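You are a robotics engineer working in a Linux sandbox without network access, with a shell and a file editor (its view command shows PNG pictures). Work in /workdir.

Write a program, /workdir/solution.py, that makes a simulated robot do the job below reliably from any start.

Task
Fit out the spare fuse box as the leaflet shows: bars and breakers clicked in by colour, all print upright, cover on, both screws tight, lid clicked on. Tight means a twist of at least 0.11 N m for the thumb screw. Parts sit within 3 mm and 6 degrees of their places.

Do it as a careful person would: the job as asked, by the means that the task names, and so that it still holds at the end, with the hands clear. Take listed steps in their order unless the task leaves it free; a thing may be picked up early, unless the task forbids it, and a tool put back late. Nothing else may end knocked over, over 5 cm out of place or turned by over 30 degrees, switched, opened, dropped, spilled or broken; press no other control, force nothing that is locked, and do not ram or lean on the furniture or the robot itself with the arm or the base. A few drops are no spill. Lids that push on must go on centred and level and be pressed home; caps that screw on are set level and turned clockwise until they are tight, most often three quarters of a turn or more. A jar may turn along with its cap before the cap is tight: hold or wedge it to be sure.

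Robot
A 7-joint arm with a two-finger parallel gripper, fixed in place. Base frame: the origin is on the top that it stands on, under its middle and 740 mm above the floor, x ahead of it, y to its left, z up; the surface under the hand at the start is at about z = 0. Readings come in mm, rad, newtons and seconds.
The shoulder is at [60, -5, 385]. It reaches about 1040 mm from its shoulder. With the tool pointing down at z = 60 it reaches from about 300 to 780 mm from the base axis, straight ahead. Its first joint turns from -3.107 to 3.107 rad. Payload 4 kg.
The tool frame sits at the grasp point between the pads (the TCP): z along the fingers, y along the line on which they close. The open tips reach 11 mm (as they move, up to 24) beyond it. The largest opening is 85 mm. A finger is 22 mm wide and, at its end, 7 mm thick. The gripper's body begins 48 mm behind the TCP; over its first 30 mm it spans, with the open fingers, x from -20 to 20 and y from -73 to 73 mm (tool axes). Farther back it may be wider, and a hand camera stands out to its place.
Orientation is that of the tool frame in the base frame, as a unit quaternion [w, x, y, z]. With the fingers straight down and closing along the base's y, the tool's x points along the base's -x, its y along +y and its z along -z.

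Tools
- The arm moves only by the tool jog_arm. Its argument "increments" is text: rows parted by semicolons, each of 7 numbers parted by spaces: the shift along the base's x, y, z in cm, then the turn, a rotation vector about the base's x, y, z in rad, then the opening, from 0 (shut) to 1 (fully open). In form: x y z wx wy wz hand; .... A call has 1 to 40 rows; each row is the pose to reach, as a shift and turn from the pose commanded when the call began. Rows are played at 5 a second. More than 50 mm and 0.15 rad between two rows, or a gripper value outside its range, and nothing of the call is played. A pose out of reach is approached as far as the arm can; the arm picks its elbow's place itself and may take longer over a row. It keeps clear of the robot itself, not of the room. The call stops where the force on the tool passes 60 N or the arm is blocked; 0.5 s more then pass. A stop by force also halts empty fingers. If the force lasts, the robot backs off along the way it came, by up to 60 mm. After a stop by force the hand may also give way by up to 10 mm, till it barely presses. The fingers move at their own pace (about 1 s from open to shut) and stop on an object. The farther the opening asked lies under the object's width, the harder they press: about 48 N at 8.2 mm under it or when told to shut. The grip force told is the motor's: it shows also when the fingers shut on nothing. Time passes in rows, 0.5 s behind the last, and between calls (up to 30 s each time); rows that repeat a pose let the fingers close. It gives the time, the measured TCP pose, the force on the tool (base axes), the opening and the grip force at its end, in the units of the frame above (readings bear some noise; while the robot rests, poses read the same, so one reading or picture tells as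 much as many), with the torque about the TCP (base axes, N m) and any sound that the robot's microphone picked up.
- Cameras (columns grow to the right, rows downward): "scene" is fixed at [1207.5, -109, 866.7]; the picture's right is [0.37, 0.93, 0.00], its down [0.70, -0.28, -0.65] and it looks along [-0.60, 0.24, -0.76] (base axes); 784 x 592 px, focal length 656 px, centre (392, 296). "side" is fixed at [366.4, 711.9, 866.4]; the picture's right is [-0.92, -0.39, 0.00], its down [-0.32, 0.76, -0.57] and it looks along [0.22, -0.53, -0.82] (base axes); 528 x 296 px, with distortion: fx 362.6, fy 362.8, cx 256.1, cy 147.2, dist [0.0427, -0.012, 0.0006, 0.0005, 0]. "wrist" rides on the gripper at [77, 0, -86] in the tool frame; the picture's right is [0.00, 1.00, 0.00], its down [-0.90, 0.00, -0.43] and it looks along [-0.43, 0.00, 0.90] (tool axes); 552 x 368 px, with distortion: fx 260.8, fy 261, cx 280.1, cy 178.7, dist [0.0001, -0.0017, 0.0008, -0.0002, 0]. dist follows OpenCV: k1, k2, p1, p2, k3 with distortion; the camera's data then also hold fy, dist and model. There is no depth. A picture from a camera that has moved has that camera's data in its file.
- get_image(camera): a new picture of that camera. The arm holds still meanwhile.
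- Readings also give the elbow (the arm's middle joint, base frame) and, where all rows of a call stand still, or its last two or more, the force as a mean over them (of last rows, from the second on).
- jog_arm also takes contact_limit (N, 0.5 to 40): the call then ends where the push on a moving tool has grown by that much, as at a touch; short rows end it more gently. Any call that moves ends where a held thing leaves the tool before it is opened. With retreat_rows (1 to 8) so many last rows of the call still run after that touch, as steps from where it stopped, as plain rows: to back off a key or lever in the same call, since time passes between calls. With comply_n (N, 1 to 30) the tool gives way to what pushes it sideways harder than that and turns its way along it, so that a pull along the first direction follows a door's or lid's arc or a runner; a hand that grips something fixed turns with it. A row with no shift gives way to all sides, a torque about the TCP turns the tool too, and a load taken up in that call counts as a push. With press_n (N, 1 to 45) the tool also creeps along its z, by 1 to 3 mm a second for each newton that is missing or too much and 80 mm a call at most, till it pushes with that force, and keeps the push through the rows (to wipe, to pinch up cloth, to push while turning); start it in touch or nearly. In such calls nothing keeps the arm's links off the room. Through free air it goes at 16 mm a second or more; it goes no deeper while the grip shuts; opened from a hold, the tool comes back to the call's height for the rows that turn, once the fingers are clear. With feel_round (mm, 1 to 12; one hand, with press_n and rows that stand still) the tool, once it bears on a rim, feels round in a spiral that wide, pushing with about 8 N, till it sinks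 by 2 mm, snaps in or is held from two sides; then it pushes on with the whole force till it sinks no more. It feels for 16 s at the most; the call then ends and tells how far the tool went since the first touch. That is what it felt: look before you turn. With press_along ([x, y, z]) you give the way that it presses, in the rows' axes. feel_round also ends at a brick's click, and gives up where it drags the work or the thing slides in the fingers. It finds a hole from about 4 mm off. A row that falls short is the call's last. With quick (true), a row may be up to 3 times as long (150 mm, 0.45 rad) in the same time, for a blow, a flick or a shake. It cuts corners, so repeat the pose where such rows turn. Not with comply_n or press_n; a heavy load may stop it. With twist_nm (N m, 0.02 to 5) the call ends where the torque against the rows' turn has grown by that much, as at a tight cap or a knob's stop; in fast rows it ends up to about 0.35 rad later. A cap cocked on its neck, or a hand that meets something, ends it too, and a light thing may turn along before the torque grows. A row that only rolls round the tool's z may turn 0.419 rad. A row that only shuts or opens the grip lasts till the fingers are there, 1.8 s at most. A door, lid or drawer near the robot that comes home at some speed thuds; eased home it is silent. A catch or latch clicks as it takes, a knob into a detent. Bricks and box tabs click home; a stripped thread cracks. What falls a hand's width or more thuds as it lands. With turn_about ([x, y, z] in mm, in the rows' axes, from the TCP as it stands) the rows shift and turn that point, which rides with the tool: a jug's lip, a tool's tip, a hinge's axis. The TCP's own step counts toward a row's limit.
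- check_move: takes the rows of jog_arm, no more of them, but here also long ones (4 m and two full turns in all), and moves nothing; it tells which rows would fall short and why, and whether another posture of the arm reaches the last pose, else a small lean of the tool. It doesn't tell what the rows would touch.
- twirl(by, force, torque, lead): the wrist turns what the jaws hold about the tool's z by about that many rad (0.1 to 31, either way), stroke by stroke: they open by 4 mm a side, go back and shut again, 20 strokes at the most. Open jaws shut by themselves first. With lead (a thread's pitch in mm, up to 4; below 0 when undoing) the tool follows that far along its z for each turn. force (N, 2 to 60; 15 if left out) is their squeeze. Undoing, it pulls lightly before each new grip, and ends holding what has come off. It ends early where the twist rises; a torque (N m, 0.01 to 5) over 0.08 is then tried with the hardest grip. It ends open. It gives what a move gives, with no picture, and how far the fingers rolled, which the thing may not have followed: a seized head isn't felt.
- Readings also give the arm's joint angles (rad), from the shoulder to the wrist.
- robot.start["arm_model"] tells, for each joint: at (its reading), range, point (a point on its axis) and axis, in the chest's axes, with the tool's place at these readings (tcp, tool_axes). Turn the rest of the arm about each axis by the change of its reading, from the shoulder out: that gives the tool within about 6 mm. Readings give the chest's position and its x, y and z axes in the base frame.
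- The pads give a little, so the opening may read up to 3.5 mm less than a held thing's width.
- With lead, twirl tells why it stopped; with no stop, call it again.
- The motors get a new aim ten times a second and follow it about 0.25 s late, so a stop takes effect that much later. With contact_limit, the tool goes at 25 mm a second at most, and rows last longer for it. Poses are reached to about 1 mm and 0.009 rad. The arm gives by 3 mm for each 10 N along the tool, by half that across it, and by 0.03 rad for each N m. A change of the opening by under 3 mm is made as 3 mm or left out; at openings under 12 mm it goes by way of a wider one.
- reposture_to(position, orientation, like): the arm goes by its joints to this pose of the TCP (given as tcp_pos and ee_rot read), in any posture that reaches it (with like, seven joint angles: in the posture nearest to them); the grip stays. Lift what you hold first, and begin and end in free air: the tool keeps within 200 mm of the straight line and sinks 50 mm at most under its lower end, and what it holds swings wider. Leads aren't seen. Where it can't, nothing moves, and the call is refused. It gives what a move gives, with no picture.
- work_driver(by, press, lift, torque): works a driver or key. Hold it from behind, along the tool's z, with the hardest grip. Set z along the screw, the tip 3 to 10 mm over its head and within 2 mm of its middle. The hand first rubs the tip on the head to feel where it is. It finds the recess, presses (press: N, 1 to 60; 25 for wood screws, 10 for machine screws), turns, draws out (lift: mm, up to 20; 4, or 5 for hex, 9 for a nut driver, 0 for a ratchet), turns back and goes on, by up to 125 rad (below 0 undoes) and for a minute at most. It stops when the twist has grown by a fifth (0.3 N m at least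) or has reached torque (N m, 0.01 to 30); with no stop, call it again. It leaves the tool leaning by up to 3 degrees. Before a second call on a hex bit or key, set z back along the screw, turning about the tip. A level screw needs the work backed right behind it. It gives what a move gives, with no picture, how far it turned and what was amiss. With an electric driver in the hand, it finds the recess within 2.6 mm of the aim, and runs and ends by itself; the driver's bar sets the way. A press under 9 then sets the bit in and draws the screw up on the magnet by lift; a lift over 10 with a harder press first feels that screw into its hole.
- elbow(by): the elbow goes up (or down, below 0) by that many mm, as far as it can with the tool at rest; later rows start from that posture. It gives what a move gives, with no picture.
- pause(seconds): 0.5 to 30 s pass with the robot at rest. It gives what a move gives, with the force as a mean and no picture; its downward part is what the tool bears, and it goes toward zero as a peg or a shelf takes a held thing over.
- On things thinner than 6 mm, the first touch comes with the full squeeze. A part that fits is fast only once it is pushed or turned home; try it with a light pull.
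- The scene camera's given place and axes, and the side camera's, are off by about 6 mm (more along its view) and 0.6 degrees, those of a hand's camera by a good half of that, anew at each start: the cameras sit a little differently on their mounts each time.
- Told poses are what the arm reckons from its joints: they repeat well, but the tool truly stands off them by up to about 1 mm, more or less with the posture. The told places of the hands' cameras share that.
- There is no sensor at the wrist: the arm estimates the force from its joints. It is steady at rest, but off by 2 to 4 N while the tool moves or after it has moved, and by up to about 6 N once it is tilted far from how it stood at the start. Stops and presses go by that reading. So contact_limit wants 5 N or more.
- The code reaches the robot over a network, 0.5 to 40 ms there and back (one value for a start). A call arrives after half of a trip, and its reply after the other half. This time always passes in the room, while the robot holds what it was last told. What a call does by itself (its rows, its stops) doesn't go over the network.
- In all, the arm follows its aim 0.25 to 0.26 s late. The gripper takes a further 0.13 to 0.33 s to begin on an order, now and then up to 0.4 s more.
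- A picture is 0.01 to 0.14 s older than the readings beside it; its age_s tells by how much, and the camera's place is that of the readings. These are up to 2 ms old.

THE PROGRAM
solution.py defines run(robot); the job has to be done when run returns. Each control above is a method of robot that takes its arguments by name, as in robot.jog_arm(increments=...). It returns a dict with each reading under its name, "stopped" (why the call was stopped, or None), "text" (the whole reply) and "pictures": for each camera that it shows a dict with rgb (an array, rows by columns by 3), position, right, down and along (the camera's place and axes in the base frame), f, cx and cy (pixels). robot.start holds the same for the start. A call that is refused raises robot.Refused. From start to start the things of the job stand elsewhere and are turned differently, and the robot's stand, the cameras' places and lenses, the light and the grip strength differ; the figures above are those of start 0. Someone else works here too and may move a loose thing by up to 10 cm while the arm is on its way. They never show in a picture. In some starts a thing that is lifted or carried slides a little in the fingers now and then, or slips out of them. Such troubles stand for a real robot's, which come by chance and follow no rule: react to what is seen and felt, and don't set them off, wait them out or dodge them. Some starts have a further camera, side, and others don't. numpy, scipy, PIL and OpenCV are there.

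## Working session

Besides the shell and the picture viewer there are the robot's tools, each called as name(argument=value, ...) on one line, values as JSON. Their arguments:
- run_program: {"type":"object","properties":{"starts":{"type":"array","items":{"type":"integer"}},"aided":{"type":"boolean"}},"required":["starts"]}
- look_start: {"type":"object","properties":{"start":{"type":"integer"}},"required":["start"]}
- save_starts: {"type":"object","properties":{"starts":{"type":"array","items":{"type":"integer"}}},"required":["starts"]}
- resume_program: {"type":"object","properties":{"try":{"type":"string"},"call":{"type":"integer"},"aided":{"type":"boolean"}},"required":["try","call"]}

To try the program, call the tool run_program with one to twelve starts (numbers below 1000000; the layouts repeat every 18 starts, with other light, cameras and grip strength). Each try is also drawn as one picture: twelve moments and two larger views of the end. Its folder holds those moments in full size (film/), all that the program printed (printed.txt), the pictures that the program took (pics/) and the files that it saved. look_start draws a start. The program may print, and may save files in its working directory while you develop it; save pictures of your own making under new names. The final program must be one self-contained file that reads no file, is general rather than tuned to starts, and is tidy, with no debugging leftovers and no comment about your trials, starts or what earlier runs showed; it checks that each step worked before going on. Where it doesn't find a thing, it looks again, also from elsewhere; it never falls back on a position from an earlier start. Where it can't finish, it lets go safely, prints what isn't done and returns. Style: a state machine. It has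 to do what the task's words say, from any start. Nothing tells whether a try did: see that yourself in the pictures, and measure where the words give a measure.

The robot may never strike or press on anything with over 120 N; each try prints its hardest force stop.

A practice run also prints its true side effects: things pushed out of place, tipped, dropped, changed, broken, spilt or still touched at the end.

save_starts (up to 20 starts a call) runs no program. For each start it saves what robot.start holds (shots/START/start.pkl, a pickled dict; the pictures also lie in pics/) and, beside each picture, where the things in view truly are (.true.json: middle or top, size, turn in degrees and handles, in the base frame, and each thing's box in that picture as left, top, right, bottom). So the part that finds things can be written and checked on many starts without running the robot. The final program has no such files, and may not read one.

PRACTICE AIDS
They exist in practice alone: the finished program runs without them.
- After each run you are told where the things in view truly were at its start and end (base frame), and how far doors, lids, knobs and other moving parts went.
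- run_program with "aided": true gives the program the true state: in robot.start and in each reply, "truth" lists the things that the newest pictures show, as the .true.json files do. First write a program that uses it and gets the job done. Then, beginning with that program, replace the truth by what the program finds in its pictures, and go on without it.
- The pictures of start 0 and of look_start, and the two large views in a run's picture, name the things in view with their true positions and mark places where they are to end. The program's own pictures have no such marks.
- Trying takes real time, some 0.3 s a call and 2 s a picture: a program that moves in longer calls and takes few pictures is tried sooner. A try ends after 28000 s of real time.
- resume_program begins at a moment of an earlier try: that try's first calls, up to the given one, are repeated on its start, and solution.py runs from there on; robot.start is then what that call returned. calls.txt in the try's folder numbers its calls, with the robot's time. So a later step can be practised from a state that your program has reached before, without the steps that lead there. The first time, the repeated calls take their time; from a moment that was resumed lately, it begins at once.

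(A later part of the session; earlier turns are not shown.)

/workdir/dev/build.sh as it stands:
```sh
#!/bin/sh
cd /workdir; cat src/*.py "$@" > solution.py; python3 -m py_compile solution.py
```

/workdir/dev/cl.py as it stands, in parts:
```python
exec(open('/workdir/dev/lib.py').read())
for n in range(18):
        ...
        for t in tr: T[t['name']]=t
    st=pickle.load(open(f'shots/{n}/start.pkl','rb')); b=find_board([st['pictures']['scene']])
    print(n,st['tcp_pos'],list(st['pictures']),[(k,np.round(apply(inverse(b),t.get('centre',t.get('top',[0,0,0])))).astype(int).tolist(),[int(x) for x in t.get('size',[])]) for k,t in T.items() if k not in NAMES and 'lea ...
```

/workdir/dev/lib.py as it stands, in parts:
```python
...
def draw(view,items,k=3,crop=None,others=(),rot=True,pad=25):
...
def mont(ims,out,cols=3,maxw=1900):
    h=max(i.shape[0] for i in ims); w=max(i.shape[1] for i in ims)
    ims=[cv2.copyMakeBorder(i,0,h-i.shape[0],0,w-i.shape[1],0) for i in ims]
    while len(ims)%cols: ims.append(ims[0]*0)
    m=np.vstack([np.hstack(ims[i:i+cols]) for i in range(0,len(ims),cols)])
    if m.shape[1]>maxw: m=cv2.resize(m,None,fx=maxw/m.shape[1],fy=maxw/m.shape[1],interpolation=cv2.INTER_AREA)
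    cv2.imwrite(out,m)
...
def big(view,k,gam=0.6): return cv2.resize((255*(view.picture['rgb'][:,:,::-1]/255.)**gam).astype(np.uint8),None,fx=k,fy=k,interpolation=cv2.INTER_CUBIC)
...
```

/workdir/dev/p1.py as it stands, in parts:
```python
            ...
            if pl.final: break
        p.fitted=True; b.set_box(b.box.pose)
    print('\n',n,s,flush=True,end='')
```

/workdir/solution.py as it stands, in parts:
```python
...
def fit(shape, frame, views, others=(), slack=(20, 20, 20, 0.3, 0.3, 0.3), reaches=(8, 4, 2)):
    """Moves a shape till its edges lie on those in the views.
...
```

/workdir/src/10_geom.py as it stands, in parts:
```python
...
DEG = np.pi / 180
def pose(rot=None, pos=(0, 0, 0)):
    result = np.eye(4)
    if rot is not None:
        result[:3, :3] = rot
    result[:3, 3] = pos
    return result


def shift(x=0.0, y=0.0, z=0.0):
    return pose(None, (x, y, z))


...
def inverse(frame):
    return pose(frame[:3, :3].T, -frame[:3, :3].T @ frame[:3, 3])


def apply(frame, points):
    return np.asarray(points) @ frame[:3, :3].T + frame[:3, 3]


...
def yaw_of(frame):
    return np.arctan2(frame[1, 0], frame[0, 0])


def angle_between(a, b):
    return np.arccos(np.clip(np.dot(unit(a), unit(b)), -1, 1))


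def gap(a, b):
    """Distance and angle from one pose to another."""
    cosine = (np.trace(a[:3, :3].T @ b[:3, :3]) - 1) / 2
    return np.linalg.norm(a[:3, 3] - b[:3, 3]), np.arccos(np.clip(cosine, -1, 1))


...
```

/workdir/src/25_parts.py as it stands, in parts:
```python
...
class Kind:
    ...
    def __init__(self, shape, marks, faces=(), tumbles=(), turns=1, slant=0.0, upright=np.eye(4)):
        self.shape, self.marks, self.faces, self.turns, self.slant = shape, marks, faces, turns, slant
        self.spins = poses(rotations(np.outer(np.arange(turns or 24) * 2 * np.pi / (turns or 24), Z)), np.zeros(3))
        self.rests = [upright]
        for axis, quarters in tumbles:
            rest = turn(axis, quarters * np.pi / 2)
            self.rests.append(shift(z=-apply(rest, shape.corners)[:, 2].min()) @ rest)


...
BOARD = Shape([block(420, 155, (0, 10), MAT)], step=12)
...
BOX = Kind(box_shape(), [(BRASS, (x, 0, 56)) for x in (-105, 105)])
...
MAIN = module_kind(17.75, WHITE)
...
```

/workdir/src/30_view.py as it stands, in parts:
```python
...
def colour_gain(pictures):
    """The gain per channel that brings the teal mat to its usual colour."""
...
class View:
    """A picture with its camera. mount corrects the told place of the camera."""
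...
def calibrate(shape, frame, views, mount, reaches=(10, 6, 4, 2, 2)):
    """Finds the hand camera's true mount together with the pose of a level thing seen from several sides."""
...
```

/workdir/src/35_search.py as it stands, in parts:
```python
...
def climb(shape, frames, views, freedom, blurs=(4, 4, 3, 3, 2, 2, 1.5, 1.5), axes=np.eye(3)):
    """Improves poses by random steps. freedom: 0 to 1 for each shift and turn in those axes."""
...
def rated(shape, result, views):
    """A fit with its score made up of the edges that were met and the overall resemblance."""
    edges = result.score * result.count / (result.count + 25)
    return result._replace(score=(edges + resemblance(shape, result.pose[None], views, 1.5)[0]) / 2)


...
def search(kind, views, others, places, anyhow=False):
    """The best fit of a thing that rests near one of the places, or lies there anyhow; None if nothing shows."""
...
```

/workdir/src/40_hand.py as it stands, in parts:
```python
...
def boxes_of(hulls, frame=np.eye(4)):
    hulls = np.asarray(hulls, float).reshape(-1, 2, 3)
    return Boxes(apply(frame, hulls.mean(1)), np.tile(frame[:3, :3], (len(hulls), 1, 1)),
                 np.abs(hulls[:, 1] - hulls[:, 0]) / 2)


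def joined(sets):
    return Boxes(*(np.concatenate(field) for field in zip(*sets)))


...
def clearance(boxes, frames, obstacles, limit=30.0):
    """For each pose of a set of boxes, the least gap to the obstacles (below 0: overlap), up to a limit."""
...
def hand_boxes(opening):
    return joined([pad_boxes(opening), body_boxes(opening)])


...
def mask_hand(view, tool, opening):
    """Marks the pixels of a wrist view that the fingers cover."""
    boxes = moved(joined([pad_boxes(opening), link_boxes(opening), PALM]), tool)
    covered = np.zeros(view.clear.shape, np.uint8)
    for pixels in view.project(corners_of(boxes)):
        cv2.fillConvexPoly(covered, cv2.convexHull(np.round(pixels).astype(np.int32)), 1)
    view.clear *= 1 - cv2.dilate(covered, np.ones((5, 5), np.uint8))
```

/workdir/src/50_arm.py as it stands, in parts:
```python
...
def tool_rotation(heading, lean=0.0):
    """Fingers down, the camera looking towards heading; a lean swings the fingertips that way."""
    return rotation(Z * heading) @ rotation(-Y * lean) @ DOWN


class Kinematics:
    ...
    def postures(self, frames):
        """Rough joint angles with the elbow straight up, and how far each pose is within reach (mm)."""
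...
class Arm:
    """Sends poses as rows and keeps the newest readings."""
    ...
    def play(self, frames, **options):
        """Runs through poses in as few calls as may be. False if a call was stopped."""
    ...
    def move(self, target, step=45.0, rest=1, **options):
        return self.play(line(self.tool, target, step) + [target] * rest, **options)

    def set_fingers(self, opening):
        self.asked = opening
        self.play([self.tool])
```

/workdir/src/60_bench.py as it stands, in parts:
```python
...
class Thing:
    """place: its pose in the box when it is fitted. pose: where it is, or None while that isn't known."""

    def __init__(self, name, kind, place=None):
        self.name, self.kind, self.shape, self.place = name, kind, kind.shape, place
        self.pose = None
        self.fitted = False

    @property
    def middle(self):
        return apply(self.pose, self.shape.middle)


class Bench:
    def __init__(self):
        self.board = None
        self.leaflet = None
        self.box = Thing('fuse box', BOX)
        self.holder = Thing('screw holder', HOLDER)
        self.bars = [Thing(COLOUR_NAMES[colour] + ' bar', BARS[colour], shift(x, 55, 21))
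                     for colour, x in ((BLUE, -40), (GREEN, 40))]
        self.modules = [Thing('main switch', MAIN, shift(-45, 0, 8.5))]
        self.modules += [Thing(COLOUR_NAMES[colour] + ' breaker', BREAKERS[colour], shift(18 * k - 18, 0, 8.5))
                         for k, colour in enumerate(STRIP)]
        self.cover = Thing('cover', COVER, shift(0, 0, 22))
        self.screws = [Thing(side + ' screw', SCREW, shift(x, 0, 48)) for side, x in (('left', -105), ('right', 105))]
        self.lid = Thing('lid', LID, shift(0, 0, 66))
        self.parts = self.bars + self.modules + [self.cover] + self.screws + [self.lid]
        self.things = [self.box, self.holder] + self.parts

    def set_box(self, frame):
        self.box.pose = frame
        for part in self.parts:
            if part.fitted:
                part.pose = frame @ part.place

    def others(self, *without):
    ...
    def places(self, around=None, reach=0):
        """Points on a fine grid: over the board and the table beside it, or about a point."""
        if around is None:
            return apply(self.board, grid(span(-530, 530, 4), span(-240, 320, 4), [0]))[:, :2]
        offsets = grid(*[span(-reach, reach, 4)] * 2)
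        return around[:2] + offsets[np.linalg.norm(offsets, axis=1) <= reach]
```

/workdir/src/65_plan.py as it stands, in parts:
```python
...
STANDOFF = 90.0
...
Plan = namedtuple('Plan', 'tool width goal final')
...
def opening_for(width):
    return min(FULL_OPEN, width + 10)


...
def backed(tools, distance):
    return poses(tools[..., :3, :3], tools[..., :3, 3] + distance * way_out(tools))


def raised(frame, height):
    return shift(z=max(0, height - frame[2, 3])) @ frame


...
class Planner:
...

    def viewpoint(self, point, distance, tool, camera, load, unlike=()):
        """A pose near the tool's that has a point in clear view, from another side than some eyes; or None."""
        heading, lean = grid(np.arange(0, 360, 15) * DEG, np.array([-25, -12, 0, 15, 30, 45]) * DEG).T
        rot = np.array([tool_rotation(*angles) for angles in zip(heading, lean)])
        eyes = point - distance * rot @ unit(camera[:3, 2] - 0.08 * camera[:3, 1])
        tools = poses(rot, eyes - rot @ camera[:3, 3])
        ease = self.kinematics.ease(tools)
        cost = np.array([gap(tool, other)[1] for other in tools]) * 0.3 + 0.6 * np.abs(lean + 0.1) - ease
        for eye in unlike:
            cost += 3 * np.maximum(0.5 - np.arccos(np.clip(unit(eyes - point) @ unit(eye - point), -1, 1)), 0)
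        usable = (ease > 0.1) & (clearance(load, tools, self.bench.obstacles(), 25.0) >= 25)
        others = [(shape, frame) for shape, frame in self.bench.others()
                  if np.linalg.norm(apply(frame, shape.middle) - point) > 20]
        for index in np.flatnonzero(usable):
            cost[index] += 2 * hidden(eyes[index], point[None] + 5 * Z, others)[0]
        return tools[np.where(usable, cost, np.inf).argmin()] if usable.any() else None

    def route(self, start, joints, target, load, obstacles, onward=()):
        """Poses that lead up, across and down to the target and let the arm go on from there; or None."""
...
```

```bash
cd /workdir; cat > src/70_eye.py <<'E'


# ----------------------------------------------------------------------------
# Keeping track of the things with the wrist camera
# ----------------------------------------------------------------------------

FOUND = 0.3         # the least score of a fit that is believed
IN_HAND = np.array([1, 0.15, 1, 0.15, 1, 0.15])


class Eye:
    def __init__(self, arm, bench):
        self.arm, self.bench = arm, bench
        self.gain, self.mount = np.ones(3), np.eye(4)
        self.told = inverse(arm.tool) @ View(arm.reading['pictures']['wrist'], self.gain).told

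    @property
    def camera(self):
        """The camera's pose in the tool."""
        return self.told @ self.mount

    def picture(self, camera):
        return self.arm.robot.get_image(camera=camera)['pictures'][camera]

    def look(self):
        view = View(self.picture('wrist'), self.gain, self.mount)
        mask_hand(view, self.arm.tool, self.arm.opening)
        return view

    def balance(self, views):
        """Sets the colours by the mat in these views, and returns them so corrected."""
        self.gain = colour_gain([view.picture for view in views])
        balanced = [View(view.picture, self.gain, self.mount) for view in views]
        for new, old in zip(balanced, views):
            new.clear = old.clear
        return balanced

    def refit(self, thing, views, reach=4):
        """The fit of a thing that rests near where it is thought to be."""
        level = abs(thing.pose[2, 2]) > np.cos(1.5 * DEG) or len(thing.kind.rests) == 1
        slack = np.array([6, 6, 0.3, 0.003, 0.003, 0.1] if level else [6, 6, 1.5, 0.05, 0.05, 0.1])
        result = fit(thing.shape, thing.pose, views, self.bench.others(thing), slack, (2 * reach, reach, 2, 2))
        return rated(thing.shape, result, views)

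    def track(self, thing, views, reach=4):
        """Brings a thing's pose up to date. False if it is no longer there."""
        result = self.refit(thing, views, reach)
        if result.score > FOUND:
            self.bench.put(thing, result.pose)
        return result.score > FOUND

    def find(self, thing, views, places):
        """Searches the views for a thing. False if it doesn't show."""
        others = self.bench.others(thing)
        results = [search(thing.kind, views, others, places)]
        if thing.pose is not None:
            results.append(self.refit(thing, views))
        if thing.kind.tumbles and max([result.score for result in results if result] + [0]) < FOUND + 0.1:
            results.append(search(thing.kind, views, others, places, anyhow=True))
        best = max(filter(None, results), key=lambda result: result.score, default=None)
        found = best is not None and best.score > FOUND
        self.bench.put(thing, best.pose if found else None)
        return found

    def in_hand(self, thing, view):
        """The fit of a thing between the pads, near where it is thought to be or slid a little."""
        axes, shape = self.arm.tool[:3, :3], thing.shape
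        others = self.bench.others(thing)
        frames, _ = climb(shape, np.tile(thing.pose, (6, 1, 1)), [view], IN_HAND * 0.7, (4, 3, 2, 1.5), axes)
        results = [fit(shape, frame, [view], others, IN_HAND * [5, 5, 5, 0.1, 0.1, 0.1], reaches, axes)
                   for frame, reaches in [(thing.pose, (6, 3, 2))] + [(frame, (3, 2)) for frame in frames[:2]]]
        return max((rated(shape, result, [view]) for result in results), key=lambda result: result.score)
E
cat > src/80_job.py <<'E'


# ----------------------------------------------------------------------------
# The job, as a state machine
# ----------------------------------------------------------------------------

TOUCH = 7.0         # N by which the force grows where a guarded move meets something
SQUEEZE = 10.0      # mm under a thing's width that give the full grip


class Trouble(Exception):
    """A step didn't work out."""


class Job:
    """Each state is a method that does one step, checks it and returns the next state."""

    def __init__(self, robot):
        self.arm, self.bench = Arm(robot), Bench()
        self.eye = Eye(self.arm, self.bench)
        self.planner = Planner(self.bench, self.arm.kinematics)
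        self.part = None        # the part that is being worked on
        self.plan = None
        self.held = None        # its pose in the tool while it is in the hand
        self.views = []         # those that have shown it where it now lies

    def run(self):
        state = self.find_board
        while state is not None:
            state = state()

    # Moves that the states share

    def load(self):
        """The bulk of the hand with what it holds."""
        sets = [hand_boxes(round(max(self.arm.opening, self.arm.asked)))]
        return joined(sets + ([] if self.held is None else [boxes_of(self.part.shape.hulls, self.held)]))

    def obstacles(self):
        return self.bench.obstacles(None if self.held is None else self.part)

    def carry(self):
        if self.held is not None:
            self.part.pose = self.arm.tool @ self.held

    def travel(self, target, onward=()):
        arm = self.arm
        path = self.planner.route(arm.tool, arm.joints, target, self.load(), self.obstacles(), onward)
        if path is None:
            raise Trouble('no way leads there')
        arrived = arm.play(path + [target])
        self.carry()
        if not arrived or gap(arm.tool, target)[0] > 8:
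            raise Trouble('the arm was held up')

    def step_to(self, target, step=15.0, **options):
        """A short straight move. False if it was stopped."""
        arrived = self.arm.move(target, step, **options)
        self.carry()
        return arrived

    def look_from(self, point, distance, heading, pitch):
        """Looks at a point along a heading, so far below the level."""
        camera = self.eye.camera
        rot = tool_rotation(heading, np.pi / 2 - pitch - angle_between(camera[:3, 2], Z))
        self.travel(pose(rot, point - rot @ (camera[:3, 3] + distance * camera[:3, 2])))
        return self.eye.look()

    def look_round(self, point, distance, count):
        """Views of a point from several sides."""
        views = []
        for _ in range(count):
            target = self.planner.viewpoint(point, distance, self.arm.tool, self.eye.camera, self.load(),
                                            self.obstacles(), [view.eye for view in views])
            if target is not None:
                self.travel(target)
                views.append(self.eye.look())
        return views

    def sweep(self):
        """Views from above that cover the board."""
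        board = self.bench.board
        stops = [apply(board, (x, 20, 0)) for x in (270, 90, -90, -250)]
        if np.linalg.norm(stops[0] - self.arm.tool[:3, 3]) > np.linalg.norm(stops[-1] - self.arm.tool[:3, 3]):
            stops.reverse()
        return [self.look_from(stop, 370, yaw_of(board) + np.pi / 2, 88 * DEG) for stop in stops]

    def look_at_held(self):
        """Takes a picture and finds how the part sits between the pads."""
        view = self.eye.look()
        result = self.eye.in_hand(self.part, view)
        if result.score < FOUND:
            raise Trouble('it does not show in the hand')
        self.part.pose, self.held = result.pose, inverse(self.arm.tool) @ result.pose
        return view

    def let_go(self):
        """Opens the fingers and backs away."""
        arm = self.arm
        arm.set_fingers(opening_for(self.plan.width))
        self.held = None
        arm.play([backed(arm.tool, distance) for distance in (8, 20, 40, 65, STANDOFF, STANDOFF)])

    # States

    def find_board(self):
        arm, bench = self.arm, self.bench
        bench.board = find_board([arm.reading['pictures']['scene']])
        arm.move(raised(arm.tool, 390))
        return self.find_leaflet

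    def find_leaflet(self):
        arm, bench, eye = self.arm, self.bench, self.eye
        heading = yaw_of(bench.board) + np.pi / 2
        above = pose(tool_rotation(heading), apply(bench.board, (0, -40, 390)))
        arm.repose(above)
        eye.balance([eye.look()])
        view = self.look_from(apply(bench.board, (0, 230, 140)), 330, heading, 40 * DEG)
        bench.leaflet = find_leaflet([view], bench.board).pose
        return self.survey

    def survey(self):
        bench, eye = self.bench, self.eye
        views = eye.balance(self.sweep())
        if not eye.find(bench.box, views, bench.places()):
            raise Trouble('the box does not show')
        heading, middle = yaw_of(bench.board) + np.pi / 2, apply(bench.box.pose, (0, 0, 10))
        views += [self.look_from(middle, 260, heading + side, pitch * DEG)
                  for side, pitch in ((np.pi / 2, 65), (0, 70), (-np.pi / 2, 75))]
        eye.mount, bench.box.pose = calibrate(BOX.shape, bench.box.pose, views, eye.mount)
        bench.board = fit(BOARD, bench.board, views[:4], (), (20, 20, 0.01, 1e-4, 1e-4, 0.05), (16, 8, 4, 2)).pose
        for thing in [bench.cover, *bench.modules[::-1], *bench.bars, bench.holder, *bench.screws, bench.lid]:
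            eye.find(thing, views, bench.places())
        return self.choose

    def choose(self):
        self.part = next((part for part in self.bench.parts if not part.fitted), None)
        return self.locate if self.part else None

    def locate(self):
        part, bench = self.part, self.bench
        if part.pose is None and not self.eye.find(part, self.sweep(), bench.places()):
            raise Trouble('it does not show')
        self.views = self.look_round(part.middle, 170 + part.shape.radius, 2)
        if not self.eye.find(part, self.views, bench.places(part.middle, 120)):
            return self.locate
        return self.reach

    def reach(self):
        arm, part = self.arm, self.part
        self.plan = self.planner.plan(part)
        if self.plan is None:
            raise Trouble('no grip can be had')
        arm.asked = opening_for(self.plan.width)
        grip = part.pose @ self.plan.tool
        self.travel(backed(grip, STANDOFF), [grip])
        view = self.eye.look()
        if self.eye.refit(part, [view]).score < FOUND or not self.eye.track(part, self.views + [view]):
            return self.locate
        return self.grasp

    def grasp(self):
        arm, part, plan = self.arm, self.part, self.plan
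        grip = part.pose @ plan.tool
        self.step_to(backed(grip, 45), 25)
        if not self.step_to(grip, contact_limit=TOUCH):
            raise Trouble('the fingers met something')
        arm.set_fingers(max(0, plan.width - SQUEEZE))
        if not -4.5 < arm.opening - plan.width < 2.5:
            raise Trouble('the fingers did not close on it')
        self.held = inverse(plan.tool)
        arm.play([shift(z=height) @ arm.tool for height in (3, 8, 16, 28, 45, 60, 60, 60)])
        self.carry()
        self.look_at_held()
        return self.bring if plan.final else self.set_down

    def aim(self, goal, offset):
        return goal @ shift(*offset) @ inverse(self.held)

    def set_down(self):
        part, goal = self.part, self.plan.goal
        tool = goal @ inverse(self.held)
        self.travel(shift(z=30) @ tool, [tool])
        self.look_at_held()
        tool = goal @ inverse(self.held)
        self.step_to(shift(z=8) @ tool)
        self.step_to(shift(z=-2) @ tool, 1.5, contact_limit=5)
        self.let_go()
        part.pose = goal
        return self.locate

    def goal(self):
        """The part's pose in its place, turned as it is planned to arrive."""
        goals = self.bench.box.pose @ self.part.place @ self.part.kind.spins
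        return min(goals, key=lambda goal: gap(goal, self.plan.goal)[1])

    def bring(self):
        part, bench = self.part, self.bench
        for number, offset in enumerate(part.approach):
            tool = bench.over(self.goal(), offset) @ inverse(self.held)
            if number == 0:
                self.travel(tool, [self.goal() @ inverse(self.held)])
            elif not self.step_to(tool, contact_limit=TOUCH):
                raise Trouble('it met something above its place')
            view = self.look_at_held()
            if not self.eye.track(bench.box, [view], 2):
                raise Trouble('the box has moved')
        return self.press

    def press(self):
        arm, part, bench = self.arm, self.part, self.bench
        tool = self.goal() @ inverse(self.held)
        self.step_to(shift(z=part.approach[-1][2] - 2) @ tool, 5)
        self.step_to(shift(z=-3) @ tool, 2, contact_limit=8)
        for force in (15, 30, 44):
            arm.play([arm.tool] * 8, press_n=force, press_along=[0, 0, -1])
        self.look_at_held()
        self.let_go()
        part.fitted = True
        bench.put(bench.box, bench.box.pose)
        return self.choose


def run(robot):
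    Job(robot).run()
E
python3 - <<'E'
import re
p='/workdir/src/60_bench.py'; s=open(p).read()
s=s.replace('''    """place: its pose in the box when it is fitted. pose: where it is, or None while that isn't known."""

    def __init__(self, name, kind, place=None):
        self.name, self.kind, self.shape, self.place = name, kind, kind.shape, place
''','''    """pose: where it is, or None while that isn't known.

    place: its pose in the box when it is fitted. approach: offsets from that place at which it halts on its way in.
    """

    def __init__(self, name, kind, place=None, approach=()):
        self.name, self.kind, self.shape, self.place, self.approach = name, kind, kind.shape, place, approach
''')
s=s.replace("shift(x, 55, 21))","shift(x, 55, 21), [(0, 0, 45), (0, 0, 14)])")
s=s.replace("        self.modules = [Thing('main switch', MAIN, shift(-45, 0, 8.5))]","        beside = [(2.5, 0, 80), (2.5, 0, 24)]\n        self.modules = [Thing('main switch', MAIN, shift(-45, 0, 8.5), beside)]")
s=s.replace("shift(18 * k - 18, 0, 8.5))","shift(18 * k - 18, 0, 8.5), beside)")
s=s.replace("shift(0, 0, 22))","shift(0, 0, 22), [(0, 0, 72), (0, 0, 28)])")
s=s.replace("shift(x, 0, 48)) for side","shift(x, 0, 48), [(0, 0, 45), (0, 0, 20)])\n                       for side")
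s=s.replace("shift(0, 0, 66))","shift(0, 0, 66), [(0, 0, 45), (0, 0, 22)])")
s=s.replace('''    def set_box(self, frame):
        self.box.pose = frame
        for part in self.parts:
            if part.fitted:
                part.pose = frame @ part.place
''','''    def put(self, thing, frame):
        """Notes where a thing is; the fitted parts go with the box."""
        thing.pose = frame
        for part in self.parts:
            if part.fitted:
                part.pose = None if self.box.pose is None else self.box.pose @ part.place

    def over(self, goal, offset):
        """A pose shifted in the box's axes."""
        return shift(*self.box.pose[:3, :3] @ offset) @ goal
''')
open(p,'w').write(s)
p='/workdir/src/25_parts.py'; s=open(p).read()
s=s.replace("self.shape, self.marks, self.faces, self.turns, self.slant = shape, marks, faces, turns, slant","self.shape, self.marks, self.faces = shape, marks, faces\n        self.tumbles, self.turns, self.slant = tumbles, turns, slant")
open(p,'w').write(s)
p='/workdir/src/65_plan.py'; s=open(p).read()
s=s.replace("def viewpoint(self, point, distance, tool, camera, load, unlike=()):","def viewpoint(self, point, distance, tool, camera, load, obstacles, unlike=()):").replace("clearance(load, tools, self.bench.obstacles(), 25.0)","clearance(load, tools, obstacles, 25.0)")
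open(p,'w').write(s)
p='/workdir/src/50_arm.py'; s=open(p).read()
s+='''
    def repose(self, target):
        """Goes to a pose in free air by the joints, into the posture with the elbow up."""
        x, y, z, w = Rotation.from_matrix(target[:3, :3]).as_quat()
        self.call('reposture_to', position=target[:3, 3].tolist(), orientation=[w, x, y, z],
                  like=self.kinematics.postures(target)[0][0].tolist())
'''
open(p,'w').write(s)
E
sed -i 's/b.set_box(b.box.pose)/b.put(b.box,b.box.pose)/' dev/p1.py
cat > dev/hook.py <<'E'


# ---- development hooks ----
import pickle, time, traceback
np.set_printoptions(precision=2, suppress=True, linewidth=200)
LOG = open('log.txt', 'w')
DEV = dict(calls=0, pics=0, job=None, t0=time.time())
def log(*a): print(*a, file=LOG, flush=True)
def show(T): return 'None' if T is None else f"{np.round(T[:3,3],1)} rpy {np.round(Rotation.from_matrix(T[:3,:3]).as_euler('xyz',degrees=True),1)}"
KNOWN = {'stopped', 'text', 'clock', 'tcp_pos', 'ee_rot', 'force', 'torque', 'gripper_width', 'grasp_force', 'joint angles', 'elbow', 'chest position', 'chest axes', 'truth', 'pictures'}
_call = Arm.call
def call(self, name, **k):
    r = _call(self, name, **k); DEV['calls'] += 1
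    o = {a: b for a, b in k.items() if a not in ('increments', 'like', 'position', 'orientation')}
    extra = [l for l in r['text'].split('\n') if l.split(':')[0] not in KNOWN]
    log(f"   #{DEV['calls']} t={r['clock']:.0f} {name[:5]}x{k.get('increments','').count(';')+1} {o or ''} -> {np.array(r['tcp_pos'])} F{np.array(r['force'])} w{r['gripper_width']}", r['stopped'] or '', {a: b for a, b in r.items() if a not in KNOWN} or '', extra or '')
    return r
Arm.call = call
_picture = Eye.picture
def picture(self, camera):
    DEV['calls'] += 1
    return _picture(self, camera)
Eye.picture = picture
def snapshot(job):
    b = job.bench
    return dict(board=b.board, leaflet=b.leaflet, poses=[t.pose for t in b.things], fitted=[t.fitted for t in b.things], gain=job.eye.gain, mount=job.eye.mount, told=job.eye.told,
                held=job.held, part=None if job.part is None else b.things.index(job.part), plan=None if job.plan is None else tuple(job.plan), asked=job.arm.asked, calls=DEV['calls'], joints=job.arm.joints, tool=job.arm.tool, opening=job.arm.opening)
_look = Eye.look
def look(self):
    v = _look(self); DEV['pics'] += 1
    p = dict(v.picture); p['rgb'] = cv2.imencode('.png', p['rgb'])[1]
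    pickle.dump(dict(picture=p, **snapshot(DEV['job'])), open(f"v{DEV['pics']:03d}.pk", 'wb')); log(f"   #{DEV['calls']} picture v{DEV['pics']:03d}")
    return v
Eye.look = look
def traced(cls, name, fmt):
    f = getattr(cls, name)
    def g(self, *a, **k):
        t = time.process_time(); before = getattr(a[0], 'pose', None) if a else None
        r = f(self, *a, **k); log('  ', name, fmt(self, a, r, before), f'({time.process_time()-t:.1f}s)'); return r
    setattr(cls, name, g)
def moved_by(a, b): return '' if a is None or b is None else 'moved %s %.1fdeg' % (b[:3, 3] - a[:3, 3], gap(a, b)[1] / DEG)
traced(Eye, 'refit', lambda s, a, r, b: f'{a[0].name} x{len(a[1])} {r.score:.2f} n{r.count:.0f} {moved_by(b, r.pose)}')
traced(Eye, 'find', lambda s, a, r, b: f'{a[0].name} {r} {show(a[0].pose)} {moved_by(b, a[0].pose)}')
traced(Eye, 'in_hand', lambda s, a, r, b: f'{r.score:.2f} n{r.count:.0f} intool {moved_by(inverse(s.arm.tool) @ b, inverse(s.arm.tool) @ r.pose)} inbox {show(inverse(s.bench.box.pose) @ r.pose) if s.bench.box.pose is not None else None}')
traced(Planner, 'plan', lambda s, a, r, b: 'None' if r is None else f'final={r.final} w={r.width} tool {show(r.tool)} lean {np.arccos(-(b @ r.tool)[2, 2]) / DEG:.0f}>{np.arccos(min(1, -(r.goal @ r.tool)[2, 2])) / DEG:.0f} goal {show(r.goal)}')
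STATES = 'find_board find_leaflet survey choose locate reach grasp set_down bring press'.split()
def as_state(name):
    f = getattr(Job, name)
    def g(self):
        log(f"== {name} {self.part.name if self.part else ''} #{DEV['calls']} t={self.arm.reading['clock']:.0f} real={time.time()-DEV['t0']:.0f}")
        pickle.dump(snapshot(self), open(f"s{DEV['calls']:04d}_{name}.pk", 'wb'))
        return f(self)
    g.__name__ = name; setattr(Job, name, g)
for _n in STATES: as_state(_n)
def restore(job, s):
    b = job.bench; b.board, b.leaflet = s['board'], s['leaflet']
    for t, p, f in zip(b.things, s['poses'], s['fitted']): t.pose, t.fitted = p, f
    job.eye.gain, job.eye.mount, job.eye.told = s['gain'], s['mount'], s['told']; job.held = s['held']; job.arm.asked = s['asked']
    job.part = None if s['part'] is None else b.things[s['part']]; job.plan = s['plan'] and Plan(*s['plan']); DEV['calls'] = s['calls']
def run(robot):
    job = DEV['job'] = Job(robot)
    pickle.dump({k: v for k, v in robot.start.items() if k != 'pictures'}, open('start.pk', 'wb'))
    try: main(job)
    except Exception: log(traceback.format_exc()); print(traceback.format_exc()[-400:])
def main(job): job.run()
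E
dev/build.sh dev/hook.py; rm -f log.txt
```

```text
(no output)
```

run_program(starts=[1])

```text
start 1: the program ran to its end; ended at 112 s after 58 calls; force stops 0; side effects: fb base is still touched; fb neutral is still touched; picture: runs/007_start1/film.png
truly, at the start (base frame, mm): spare fuse box middle [593.0, 56.0, 39.0], turned 135.0 degrees; fuse box cover middle [862.0, -83.0, 36.0], turned 135.0 degrees; blue neutral bar middle [761.0, 130.0, 16.0], turned -54.0 degrees; green earth bar middle [647.0, 217.0, 16.0], turned 94.0 degrees; wide main switch module middle [378.0, 450.0, 26.0], turned 135.0 degrees; six amp breaker middle [367.0, 304.0, 48.0], turned 135.0 degrees; ten amp breaker middle [463.0, 209.0, 48.0], turned 135.0 degrees; twenty amp breaker middle [481.0, 349.0, 48.0], turned 135.0 degrees; twenty-five amp breaker middle [415.0, 257.0, 48.0], turned 135.0 degrees; thirty-two amp breaker middle [434.0, 396.0, 48.0], turned 135.0 degrees; thumb screw middle [404.0, 96.0, 20.0], turned 146.0 degrees; thumb screw middle [276.0, 114.0, 10.0], turned 163.0 degrees; smoked lid middle [754.0, -217.0, 20.0], turned -22.0 degrees; fuse box leaflet middle [390.0, -135.0, 133.0], turned 141.0 degrees
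truly, at the end (base frame, mm): spare fuse box middle [593.0, 56.0, 39.0], turned 135.0 degrees; fuse box cover middle [862.0, -83.0, 36.0], turned 135.0 degrees; blue neutral bar middle [590.0, -6.0, 44.0], turned 136.0 degrees; green earth bar middle [647.0, 217.0, 16.0], turned 94.0 degrees; wide main switch module middle [378.0, 450.0, 26.0], turned 135.0 degrees; six amp breaker middle [367.0, 304.0, 48.0], turned 135.0 degrees; ten amp breaker middle [463.0, 209.0, 48.0], turned 135.0 degrees; twenty amp breaker middle [481.0, 349.0, 48.0], turned 135.0 degrees; twenty-five amp breaker middle [415.0, 257.0, 48.0], turned 135.0 degrees; thirty-two amp breaker middle [434.0, 396.0, 48.0], turned 135.0 degrees; thumb screw middle [403.0, 98.0, 20.0], turned 112.0 degrees; thumb screw middle [276.0, 114.0, 10.0], turned 163.0 degrees; smoked lid middle [754.0, -217.0, 20.0], turned -22.0 degrees; fuse box board middle [617.0, 81.0, 13.0], turned 135.0 degrees; fuse box leaflet middle [390.0, -135.0, 133.0], turned 141.0 degrees
job): job.run()
                   ~~~~~~~^^
  File "solution.py", line 1493, in run
    state = state()
  File "solution.py", line 1740, in g
    return f(self)
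  File "solution.py", line 1680, in press
    self.look_at_held()
    ~~~~~~~~~~~~~~~~~^^
  File "solution.py", line 1556, in look_at_held
    raise Trouble('it does not show in the hand')
<run_path>.Trouble: it does not show in the hand
```

```bash
cd /workdir; cut -c1-230 runs/007_start1/log.txt | head -120; head -5 runs/007_start1/calls.txt | cut -c1-200; tail -2 runs/007_start1/calls.txt | cut -c1-200
```

```text
== find_board  #0 t=0 real=0
   #1 t=1 jog_ax2  -> [ 471.9 -269.1  390. ] F[-0.2  0.  -2.9] w85.1  {"joints allow a turn about the tool's z of": [1.396, -6.283]} ["joints allow a turn about the tool's z of: [1.396, -6.283]"]
== find_leaflet  #1 t=1 real=1
   #2 t=11 reposx1  -> [637.9 108.7 389.6] F[ 0.7 -0.5  0.1] w85.1   
   #3 picture v001
   #4 t=13 jog_ax8  -> [551.7  19.7 305.8] F[0.9 0.5 1.9] w85.1  {'mean force': [0.96, 0.28, 1.83], "joints allow a turn about the tool's z of": [4.538, -2.793]} ['mean force: [0.96, 0.28, 1.83]', "joints allow a turn about the to
   #5 picture v002
== survey  #5 t=13 real=10
   #6 t=15 jog_ax9  -> [ 759.4 -126.2  259.8] F[ 0.8 -0.1 -1. ] w85.1  {'mean force': [0.92, 0.56, -1.24], "joints allow a turn about the tool's z of": [4.538, -2.094]} ['mean force: [0.92, 0.56, -1.24]', "joints allow a turn abou
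   #7 picture v003
   #8 t=17 jog_ax6  -> [643.9 -14.  258.7] F[ 0.3  0.2 -0.6] w85.1  {'mean force': [0.17, 0.39, -1.12], "joints allow a turn about the tool's z of": [4.712, -2.967]} ['mean force: [0.17, 0.39, -1.12]', "joints allow a turn about t
   #9 picture v004
   #10 t=19 jog_ax6  -> [515.2 111.  259.6] F[ 0.2  1.1 -1.8] w85.1  {'mean force': [-0.29, 1.12, -1.67], "joints allow a turn about the tool's z of": [4.712, -3.491]} ['mean force: [-0.29, 1.12, -1.67]', "joints allow a turn abou
   #11 picture v005
   #12 t=21 jog_ax7  -> [387.1 237.4 259.7] F[ 0.8 -0.5 -1.6] w85.1  {'mean force': [0.82, -0.59, -1.88], "joints allow a turn about the tool's z of": [4.538, -4.014]} ['mean force: [0.82, -0.59, -1.88]', "joints allow a turn abou
   #13 picture v006
   find fuse box True [590.   56.6   8.9] rpy [  0.1  -0.  135.4]  (1.7s)
   #14 t=26 jog_ax15  -> [566.4  79.6 166.1] F[ 1.  -0.5  0.5] w85.1  {'mean force': [1.05, -0.51, 0.84], "joints allow a turn about the tool's z of": [6.109, -1.571]} ['mean force: [1.05, -0.51, 0.84]', "joints allow a turn about
   #15 picture v007
   #16 t=30 jog_ax15  -> [604.6  71.3 170.5] F[ 0.5  0.3 -1.6] w85.1  {'mean force': [0.59, 0.4, -1.23], "joints allow a turn about the tool's z of": [4.538, -3.142]} ['mean force: [0.59, 0.4, -1.23]', "joints allow a turn about t
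   #17 picture v008
   #18 t=33 jog_ax15  -> [594.4  51.2 170.7] F[ 1.8 -0.2  0.8] w85.1  {'mean force': [2.06, -0.35, 0.47], "joints allow a turn about the tool's z of": [2.967, -4.712]} ['mean force: [2.06, -0.35, 0.47]', "joints allow a turn about
   #19 picture v009
   find cover True [860.8 -84.7  10.4] rpy [  0.    0.  135.4]  (1.8s)
   find purple breaker True [431.6 394.4   8.4] rpy [  0.3   0.3 135.4]  (0.6s)
   find yellow breaker True [413.2 255.3   9.6] rpy [  0.4  -0.4 135.3]  (1.2s)
   find blue breaker True [479.2 347.3   8.6] rpy [  0.4   0.3 135.2]  (1.0s)
   find red breaker True [460.8 208.    9.3] rpy [  0.4  -0.4 135.5]  (1.0s)
   find green breaker True [365.1 302.9   9.3] rpy [  0.2   0.  135.4]  (1.0s)
   find main switch True [340.3 461.3  18.8] rpy [ 30.3 -80.1 129.5]  (2.7s)
   find blue bar True [769.3 135.   16.2] rpy [ 94.2  -0.4 -54. ]  (0.7s)
   find green bar True [634.3 215.   14.6] rpy [86.4  1.  93.4]  (0.8s)
   find screw holder True [369.4 171.8  10.3] rpy [  0.    0.1 135.8]  (0.5s)
   find left screw True [260.  115.8  10.4] rpy [98.3 33.2 74.4]  (0.7s)
   find right screw True [388.4  89.2  20.6] rpy [ 91.3  15.5 112.3]  (0.5s)
   find lid True [ 753.2 -218.2   11. ] rpy [  0.   -0.  157.4]  (0.6s)
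== choose  #19 t=33 real=42
== locate blue bar #19 t=33 real=42
   #20 t=49 jog_ax7  -> [741.9 148.  112. ] F[ 0.   1.  -0.4] w85.1  {'mean force': [0.12, 0.96, -0.65], "joints allow a turn about the tool's z of": [2.443, -4.538]} ['mean force: [0.12, 0.96, -0.65]', "joints allow a turn about 
   #21 picture v010
   #22 t=52 jog_ax11  -> [755.7 109.5 113.3] F[-0.6  0.9  0.4] w85.1  {'mean force': [-0.69, 0.93, 0.37], "joints allow a turn about the tool's z of": [1.571, -5.061]} ['mean force: [-0.69, 0.93, 0.37]', "joints allow a turn about
   #23 picture v011
   refit blue bar x2 0.76 n299 moved [ 0.65  0.26 -0.12] 1.0deg (0.0s)
   find blue bar True [770.  135.3  16.1] rpy [ 93.5   0.1 -54.4] moved [ 0.65  0.26 -0.12] 1.0deg (0.3s)
== reach blue bar #23 t=52 real=53
   plan final=False w=56.0 tool [ 0.  17.4 24.1] rpy [180.   37.5  90. ] lean 56>38 goal [706.3 131.9  10. ] rpy [ -0.   -0.  135.1] (0.5s)
   #24 t=58 jog_ax23  -> [715.4  95.6 111.8] F[-3.1 -1.3 -1.7] w66.4  {'mean force': [-2.97, -1.01, -1.68], "joints allow a turn about the tool's z of": [5.934, -5.061]} ['mean force: [-2.97, -1.01, -1.68]', "joints allow a turn a
   #25 picture v012
   refit blue bar x1 0.62 n125 moved [-0.52  0.58  0.52] 0.7deg (0.0s)
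   refit blue bar x3 0.78 n424 moved [-0.07  0.14 -0.07] 0.3deg (0.0s)
== grasp blue bar #25 t=58 real=58
   #26 t=59 jog_ax3  -> [732.5 109.   71.5] F[-2.7  1.7 -0.5] w66.4  {"joints allow a turn about the tool's z of": [5.934, -4.887]} ["joints allow a turn about the tool's z of: [5.934, -4.887]"]
   #27 t=61 jog_ax4 {'contact_limit': 7.0} -> [749.3 120.3  32.2] F[-3.8  0.7 -0.6] w66.4  {"joints allow a turn about the tool's z of": [5.934, -4.887]} ["joints allow a turn about the tool's z of: [5.934, -4.887]"]
   #28 t=63 jog_ax1  -> [749.2 120.3  32.3] F[-3.8  0.5 -0.3] w56.0  {'mean force': [-3.88, 0.61, -0.28], "joints allow a turn about the tool's z of": [5.934, -4.887]} ['mean force: [-3.88, 0.61, -0.28]', "joints allow a turn abou
   #29 t=65 jog_ax8  -> [749.5 120.3  92.5] F[-2.1 -0.9 -3.8] w56.0  {'mean force': [-2.03, -1.01, -3.74], "joints allow a turn about the tool's z of": [5.934, -5.061]} ['mean force: [-2.03, -1.01, -3.74]', "joints allow a turn ab
   #30 picture v013
   in_hand 0.68 n104 intool moved [1.87 0.07 0.62] 7.8deg inbox [ -71.4 -183.9   68.4] rpy [101.1   0.4 170.2] (0.0s)
== set_down blue bar #30 t=65 real=66
   #31 t=72 jog_ax31  -> [695.4 117.9  64.2] F[ 1.   0.3 -0.4] w56.0  {"joints allow a turn about the tool's z of": [1.047, -5.934]} ["joints allow a turn about the tool's z of: [1.047, -5.934]"]
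   #32 t=75 jog_ax11  -> [692.5 117.5  62.8] F[-3.8  1.6 -2.1] w56.0  {'mean force': [-3.15, 1.56, -2.03], "joints allow a turn about the tool's z of": [3.142, -6.283]} ['mean force: [-3.15, 1.56, -2.03]', "joints allow a turn abo
   #33 picture v014
   in_hand 0.72 n107 intool moved [-1.56  0.7   2.17] 0.8deg inbox [ -27.3 -138.    29.7] rpy [ 0.7 -0.1  0. ] (0.1s)
   #34 t=76 jog_ax3  -> [691.1 115.8  41.8] F[-2.8 -0.1 -0.6] w56.0  {"joints allow a turn about the tool's z of": [3.142, -6.283]} ["joints allow a turn about the tool's z of: [3.142, -6.283]"]
   #35 t=78 jog_ax8 {'contact_limit': 5} -> [691.3 115.5  34. ] F[-3.6 -0.9  0.5] w56.0 stopped in row 8: the force on the tool changed by as much as was asked; the commanded pose now lies on the row's line, as far along as the to
   #36 t=80 jog_ax1  -> [691.3 115.5  33.9] F[-3.5 -0.7 -0.2] w65.5  {'mean force': [-3.53, -0.72, -0.08], "joints allow a turn about the tool's z of": [3.142, -6.283]} ['mean force: [-3.53, -0.72, -0.08]', "joints allow a turn ab
   #37 t=81 jog_ax6  -> [665.8  90.6 116.7] F[-1.7  1.8  0.3] w65.5  {"joints allow a turn about the tool's z of": [2.967, -6.283]} ["joints allow a turn about the tool's z of: [2.967, -6.283]"]
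== locate blue bar #37 t=81 real=84
   #38 t=84 jog_ax9  -> [710.3 136.6 120.7] F[-0.2 -1.5  0.3] w65.5  {'mean force': [0.11, -1.25, -0.28], "joints allow a turn about the tool's z of": [1.047, -5.76]} ['mean force: [0.11, -1.25, -0.28]', "joints allow a turn about
   #39 picture v015
   #40 t=88 jog_ax15  -> [701.6 136.3 121.5] F[ 1.6 -1.1 -0.7] w65.5  {'mean force': [1.92, -0.34, -0.55], "joints allow a turn about the tool's z of": [2.618, -4.189]} ['mean force: [1.92, -0.34, -0.55]', "joints allow a turn abo
   #41 picture v016
   refit blue bar x2 0.60 n259 moved [-0.22 -2.83  0.08] 0.0deg (0.0s)
   find blue bar True [706.  129.3  10.6] rpy [ -0.7  -0.5 135. ] moved [-0.32 -2.66  0.61] 0.9deg (0.3s)
== reach blue bar #41 t=88 real=89
   plan final=True w=56.0 tool [ 0.  -4.  24.2] rpy [180.  -0. -90.] lean 1>0 goal [581.1 -12.6  31. ] rpy [  0.2   0.1 135.4] (0.1s)
   #42 t=91 jog_ax13  -> [709.1 130.4 124.9] F[1.5 1.3 1.2] w65.5  {'mean force': [1.85, 0.9, 1.72], "joints allow a turn about the tool's z of": [4.014, -2.793]} ['mean force: [1.85, 0.9, 1.72]', "joints allow a turn about the to
   #43 picture v017
   refit blue bar x1 0.42 n119 moved [-0.55  0.02 -0.03] 0.3deg (0.0s)
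   refit blue bar x3 0.59 n376 moved [-0.21  0.07  0.14] 0.0deg (0.0s)
== grasp blue bar #43 t=91 real=92
   #44 t=92 jog_ax3  -> [708.8 131.   79.6] F[-0.3 -1.9 -0.8] w65.5  {"joints allow a turn about the tool's z of": [4.014, -2.793]} ["joints allow a turn about the tool's z of: [4.014, -2.793]"]
   #45 t=95 jog_ax4 {'contact_limit': 7.0} -> [708.4 131.6  35.4] F[ 1.1 -1.2  0.8] w65.5  {"joints allow a turn about the tool's z of": [4.014, -2.793]} ["joints allow a turn about the tool's z of: [4.014, -2.793]"]
   #46 t=96 jog_ax1  -> [708.5 131.6  35.5] F[-0.2 -1.3  2.1] w56.0  {'mean force': [0.06, -1.23, 1.58], "joints allow a turn about the tool's z of": [4.014, -2.793]} ['mean force: [0.06, -1.23, 1.58]', "joints allow a turn about 
   #47 t=98 jog_ax8  -> [708.4 132.   94.9] F[ 0.8 -0.8 -1.5] w56.0  {'mean force': [0.77, -0.75, -1.4], "joints allow a turn about the tool's z of": [4.014, -2.793]} ['mean force: [0.77, -0.75, -1.4]', "joints allow a turn about 
   #48 picture v018
   in_hand 0.47 n78 intool moved [-1.37  0.04  3.28] 2.2deg inbox [ -29.1 -132.1   58.1] rpy [-2.9 -0.3 -0.4] (0.1s)
== bring blue bar #48 t=98 real=100
   #49 t=100 jog_ax7  -> [585.2  -7.6 103.9] F[ 1.3  0.  -2. ] w56.0  {'mean force': [0.41, -0.26, -1.15], "joints allow a turn about the tool's z of": [4.712, -2.967]} ['mean force: [0.41, -0.26, -1.15]', "joints allow a turn abo
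   #50 picture v019
   in_hand 0.48 n85 intool moved [-1.02  0.07  1.95] 1.2deg inbox [-39.5  56.2  64.7] rpy [-1.3  0.1 -0.3] (0.1s)
   refit fuse box x1 0.65 n501 moved [ 0.5   0.37 -0.1 ] 0.1deg (0.1s)
   #51 t=102 jog_ax4 {'contact_limit': 7.0} -> [587.8  -6.7  73.6] F[ 0.5 -1.6 -0.9] w56.0  {"joints allow a turn about the tool's z of": [4.538, -2.967]} ["joints allow a turn about the tool's z of: [4.538, -2.967]"]
   #52 picture v020
   in_hand 0.48 n82 intool moved [ 0.31 -0.32 -0.3 ] 0.7deg inbox [-40.4  54.6  34.9] rpy [ 0.  -0.5 -0.3] (0.1s)
   refit fuse box x1 0.62 n402 moved [-0.38  0.15 -0.2 ] 0.1deg (0.1s)
== press blue bar #52 t=102 real=105
   #53 t=103 jog_ax2  -> [587.   -6.1  71.8] F[ 0.9 -0.5 -0.1] w56.0  {"joints allow a turn about the tool's z of": [4.712, -2.967]} ["joints allow a turn about the tool's z of: [4.712, -2.967]"]
   #54 t=106 jog_ax9 {'contact_limit': 8} -> [587.1  -6.5  60.5] F[ 0.2 -0.3  7.8] w56.0  {"joints allow a turn about the tool's z of": [4.712, -2.967]} ["joints allow a turn about the tool's z of: [4.712, -2.967]"]
   #55 t=108 jog_ax8 {'press_n': 15, 'press_along': [0, 0, -1]} -> [587.2  -6.5  60.4] F[-1.4 -0.5 13.4] w56.0  {'mean force': [-1.56, -0.65, 14.01], "joints allow a turn about the tool's z of": [4.712, -2.967]} ['mean force: [-1.
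   #56 t=110 jog_ax8 {'press_n': 30, 'press_along': [0, 0, -1]} -> [589.  -6.  58.] F[-7.2 -0.4 30.4] w56.0  {'mean force': [-6.35, -0.4, 27.03], "joints allow a turn about the tool's z of": [4.712, -2.967]} ['mean force: [-6.35, 
   #57 t=112 jog_ax8 {'press_n': 44, 'press_along': [0, 0, -1]} -> [591.   -4.8  49.3] F[-10.9   1.6  42.7] w56.0  {'mean force': [-9.54, 0.49, 38.34], "joints allow a turn about the tool's z of": [4.712, -3.142]} ['mean force: [-
   #58 picture v021
   in_hand 0.17 n83 intool moved [2.31 0.48 1.47] 4.6deg inbox [-40.7  52.4  20.4] rpy [ 4.2 -0.4 -0.2] (0.1s)
Traceback (most recent call last):
  File "solution.py", line 1751, in run
    try: main(job)
         ~~~~^^^^^
  File "solution.py", line 1753, in main
    def main(job): job.run()
                   ~~~~~~~^^
  File "solution.py", line 1493, in run
    state = state()
  File "solution.py", line 1740, in g
    return f(self)
  File "solution.py", line 1680, in press
    self.look_at_held()
    ~~~~~~~~~~~~~~~~~^^
  File "solution.py", line 1556, in look_at_held
    raise Trouble('it does not show in the hand')
<run_path>.Trouble: it does not show in the hand
1 1.2 s jog_arm
2 10.6 s reposture_to
3 10.6 s get_image
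4 12.7 s jog_arm
5 12.7 s get_image
57 112.1 s jog_arm
58 112.1 s get_image
```

```bash
cd /workdir; python3 - <<'E'
p='dev/hook.py'; s=open(p).read()
s=s.replace("KNOWN = {'stopped',","KNOWN = {'mean force', \"joints allow a turn about the tool's z of\", 'stopped',")
s=s.replace("r['stopped'] or '', {a: b for a, b in r.items() if a not in KNOWN} or '', extra or '')","(r['stopped'] or '')[:int(60 if name == 'jog_arm' else 400)], [e for e in extra if e != r['stopped']] or '')")
s=s.replace("o = {a: b for a, b in k.items() if a not in ('increments', 'like', 'position', 'orientation')}","o = ' '.join(f'{a[:5]}={b}' for a, b in k.items() if a not in ('increments', 'like', 'position', 'orientation', 'press_along'))")
open(p,'w').write(s)
E
cat >> dev/lib.py <<'E'
def rundir(r): return sorted(glob.glob(f'/workdir/runs/{r}*'))[0]
def bench_of(s):
    b=Bench(); b.board,b.leaflet=s['board'],s['leaflet']
    for t,p,f in zip(b.things,s['poses'],s['fitted']): t.pose,t.fitted=p,f
    return b
def vload(r,n):
    s=pickle.load(open(f'{rundir(r)}/v{n:03d}.pk','rb')); p=dict(s['picture']); p['rgb']=cv2.imdecode(p['rgb'],1)
    v=View(p,s['gain'],s['mount']); mask_hand(v,s['tool'],s['opening']); v.s=s; v.tool=s['tool']; v.bench=bench_of(s); v.part=None if s['part'] is None else v.bench.things[s['part']]
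    return v
def raw(v,k=2,crop=None,gam=0.7):
    im=big(v,k,gam)
    if crop: im=im[int(crop[1]*k):int(crop[3]*k),int(crop[0]*k):int(crop[2]*k)]
    return np.ascontiguousarray(im[::-1,::-1])
E
cat > dev/v.py <<'E'
exec(open('/workdir/dev/lib.py').read())
# v.py run mode k cols n n n ; mode r = raw, d = drawn part+box ; crop via env C
import os
r,mode,k,cols=sys.argv[1],sys.argv[2],float(sys.argv[3]),int(sys.argv[4]); crop=eval(os.environ.get('C','None')); ims=[]
for n in map(int,sys.argv[5:]):
    v=vload(r,n); b=v.bench
    im=raw(v,k,crop) if mode=='r' else draw(v,[(t.shape,t.pose) for t in b.things if t.pose is not None and (mode=='a' or t in (v.part,b.box))],k,crop,b.others())
    cv2.putText(im,str(n),(5,18),0,0.6,(0,255,255),2); ims.append(im)
mont(ims,'/workdir/v/o.png',cols)
E
C="(130,130,430,368)" python3 dev/v.py 007 r 2.5 2 13 19 20 21
```

```text
(no output)
```

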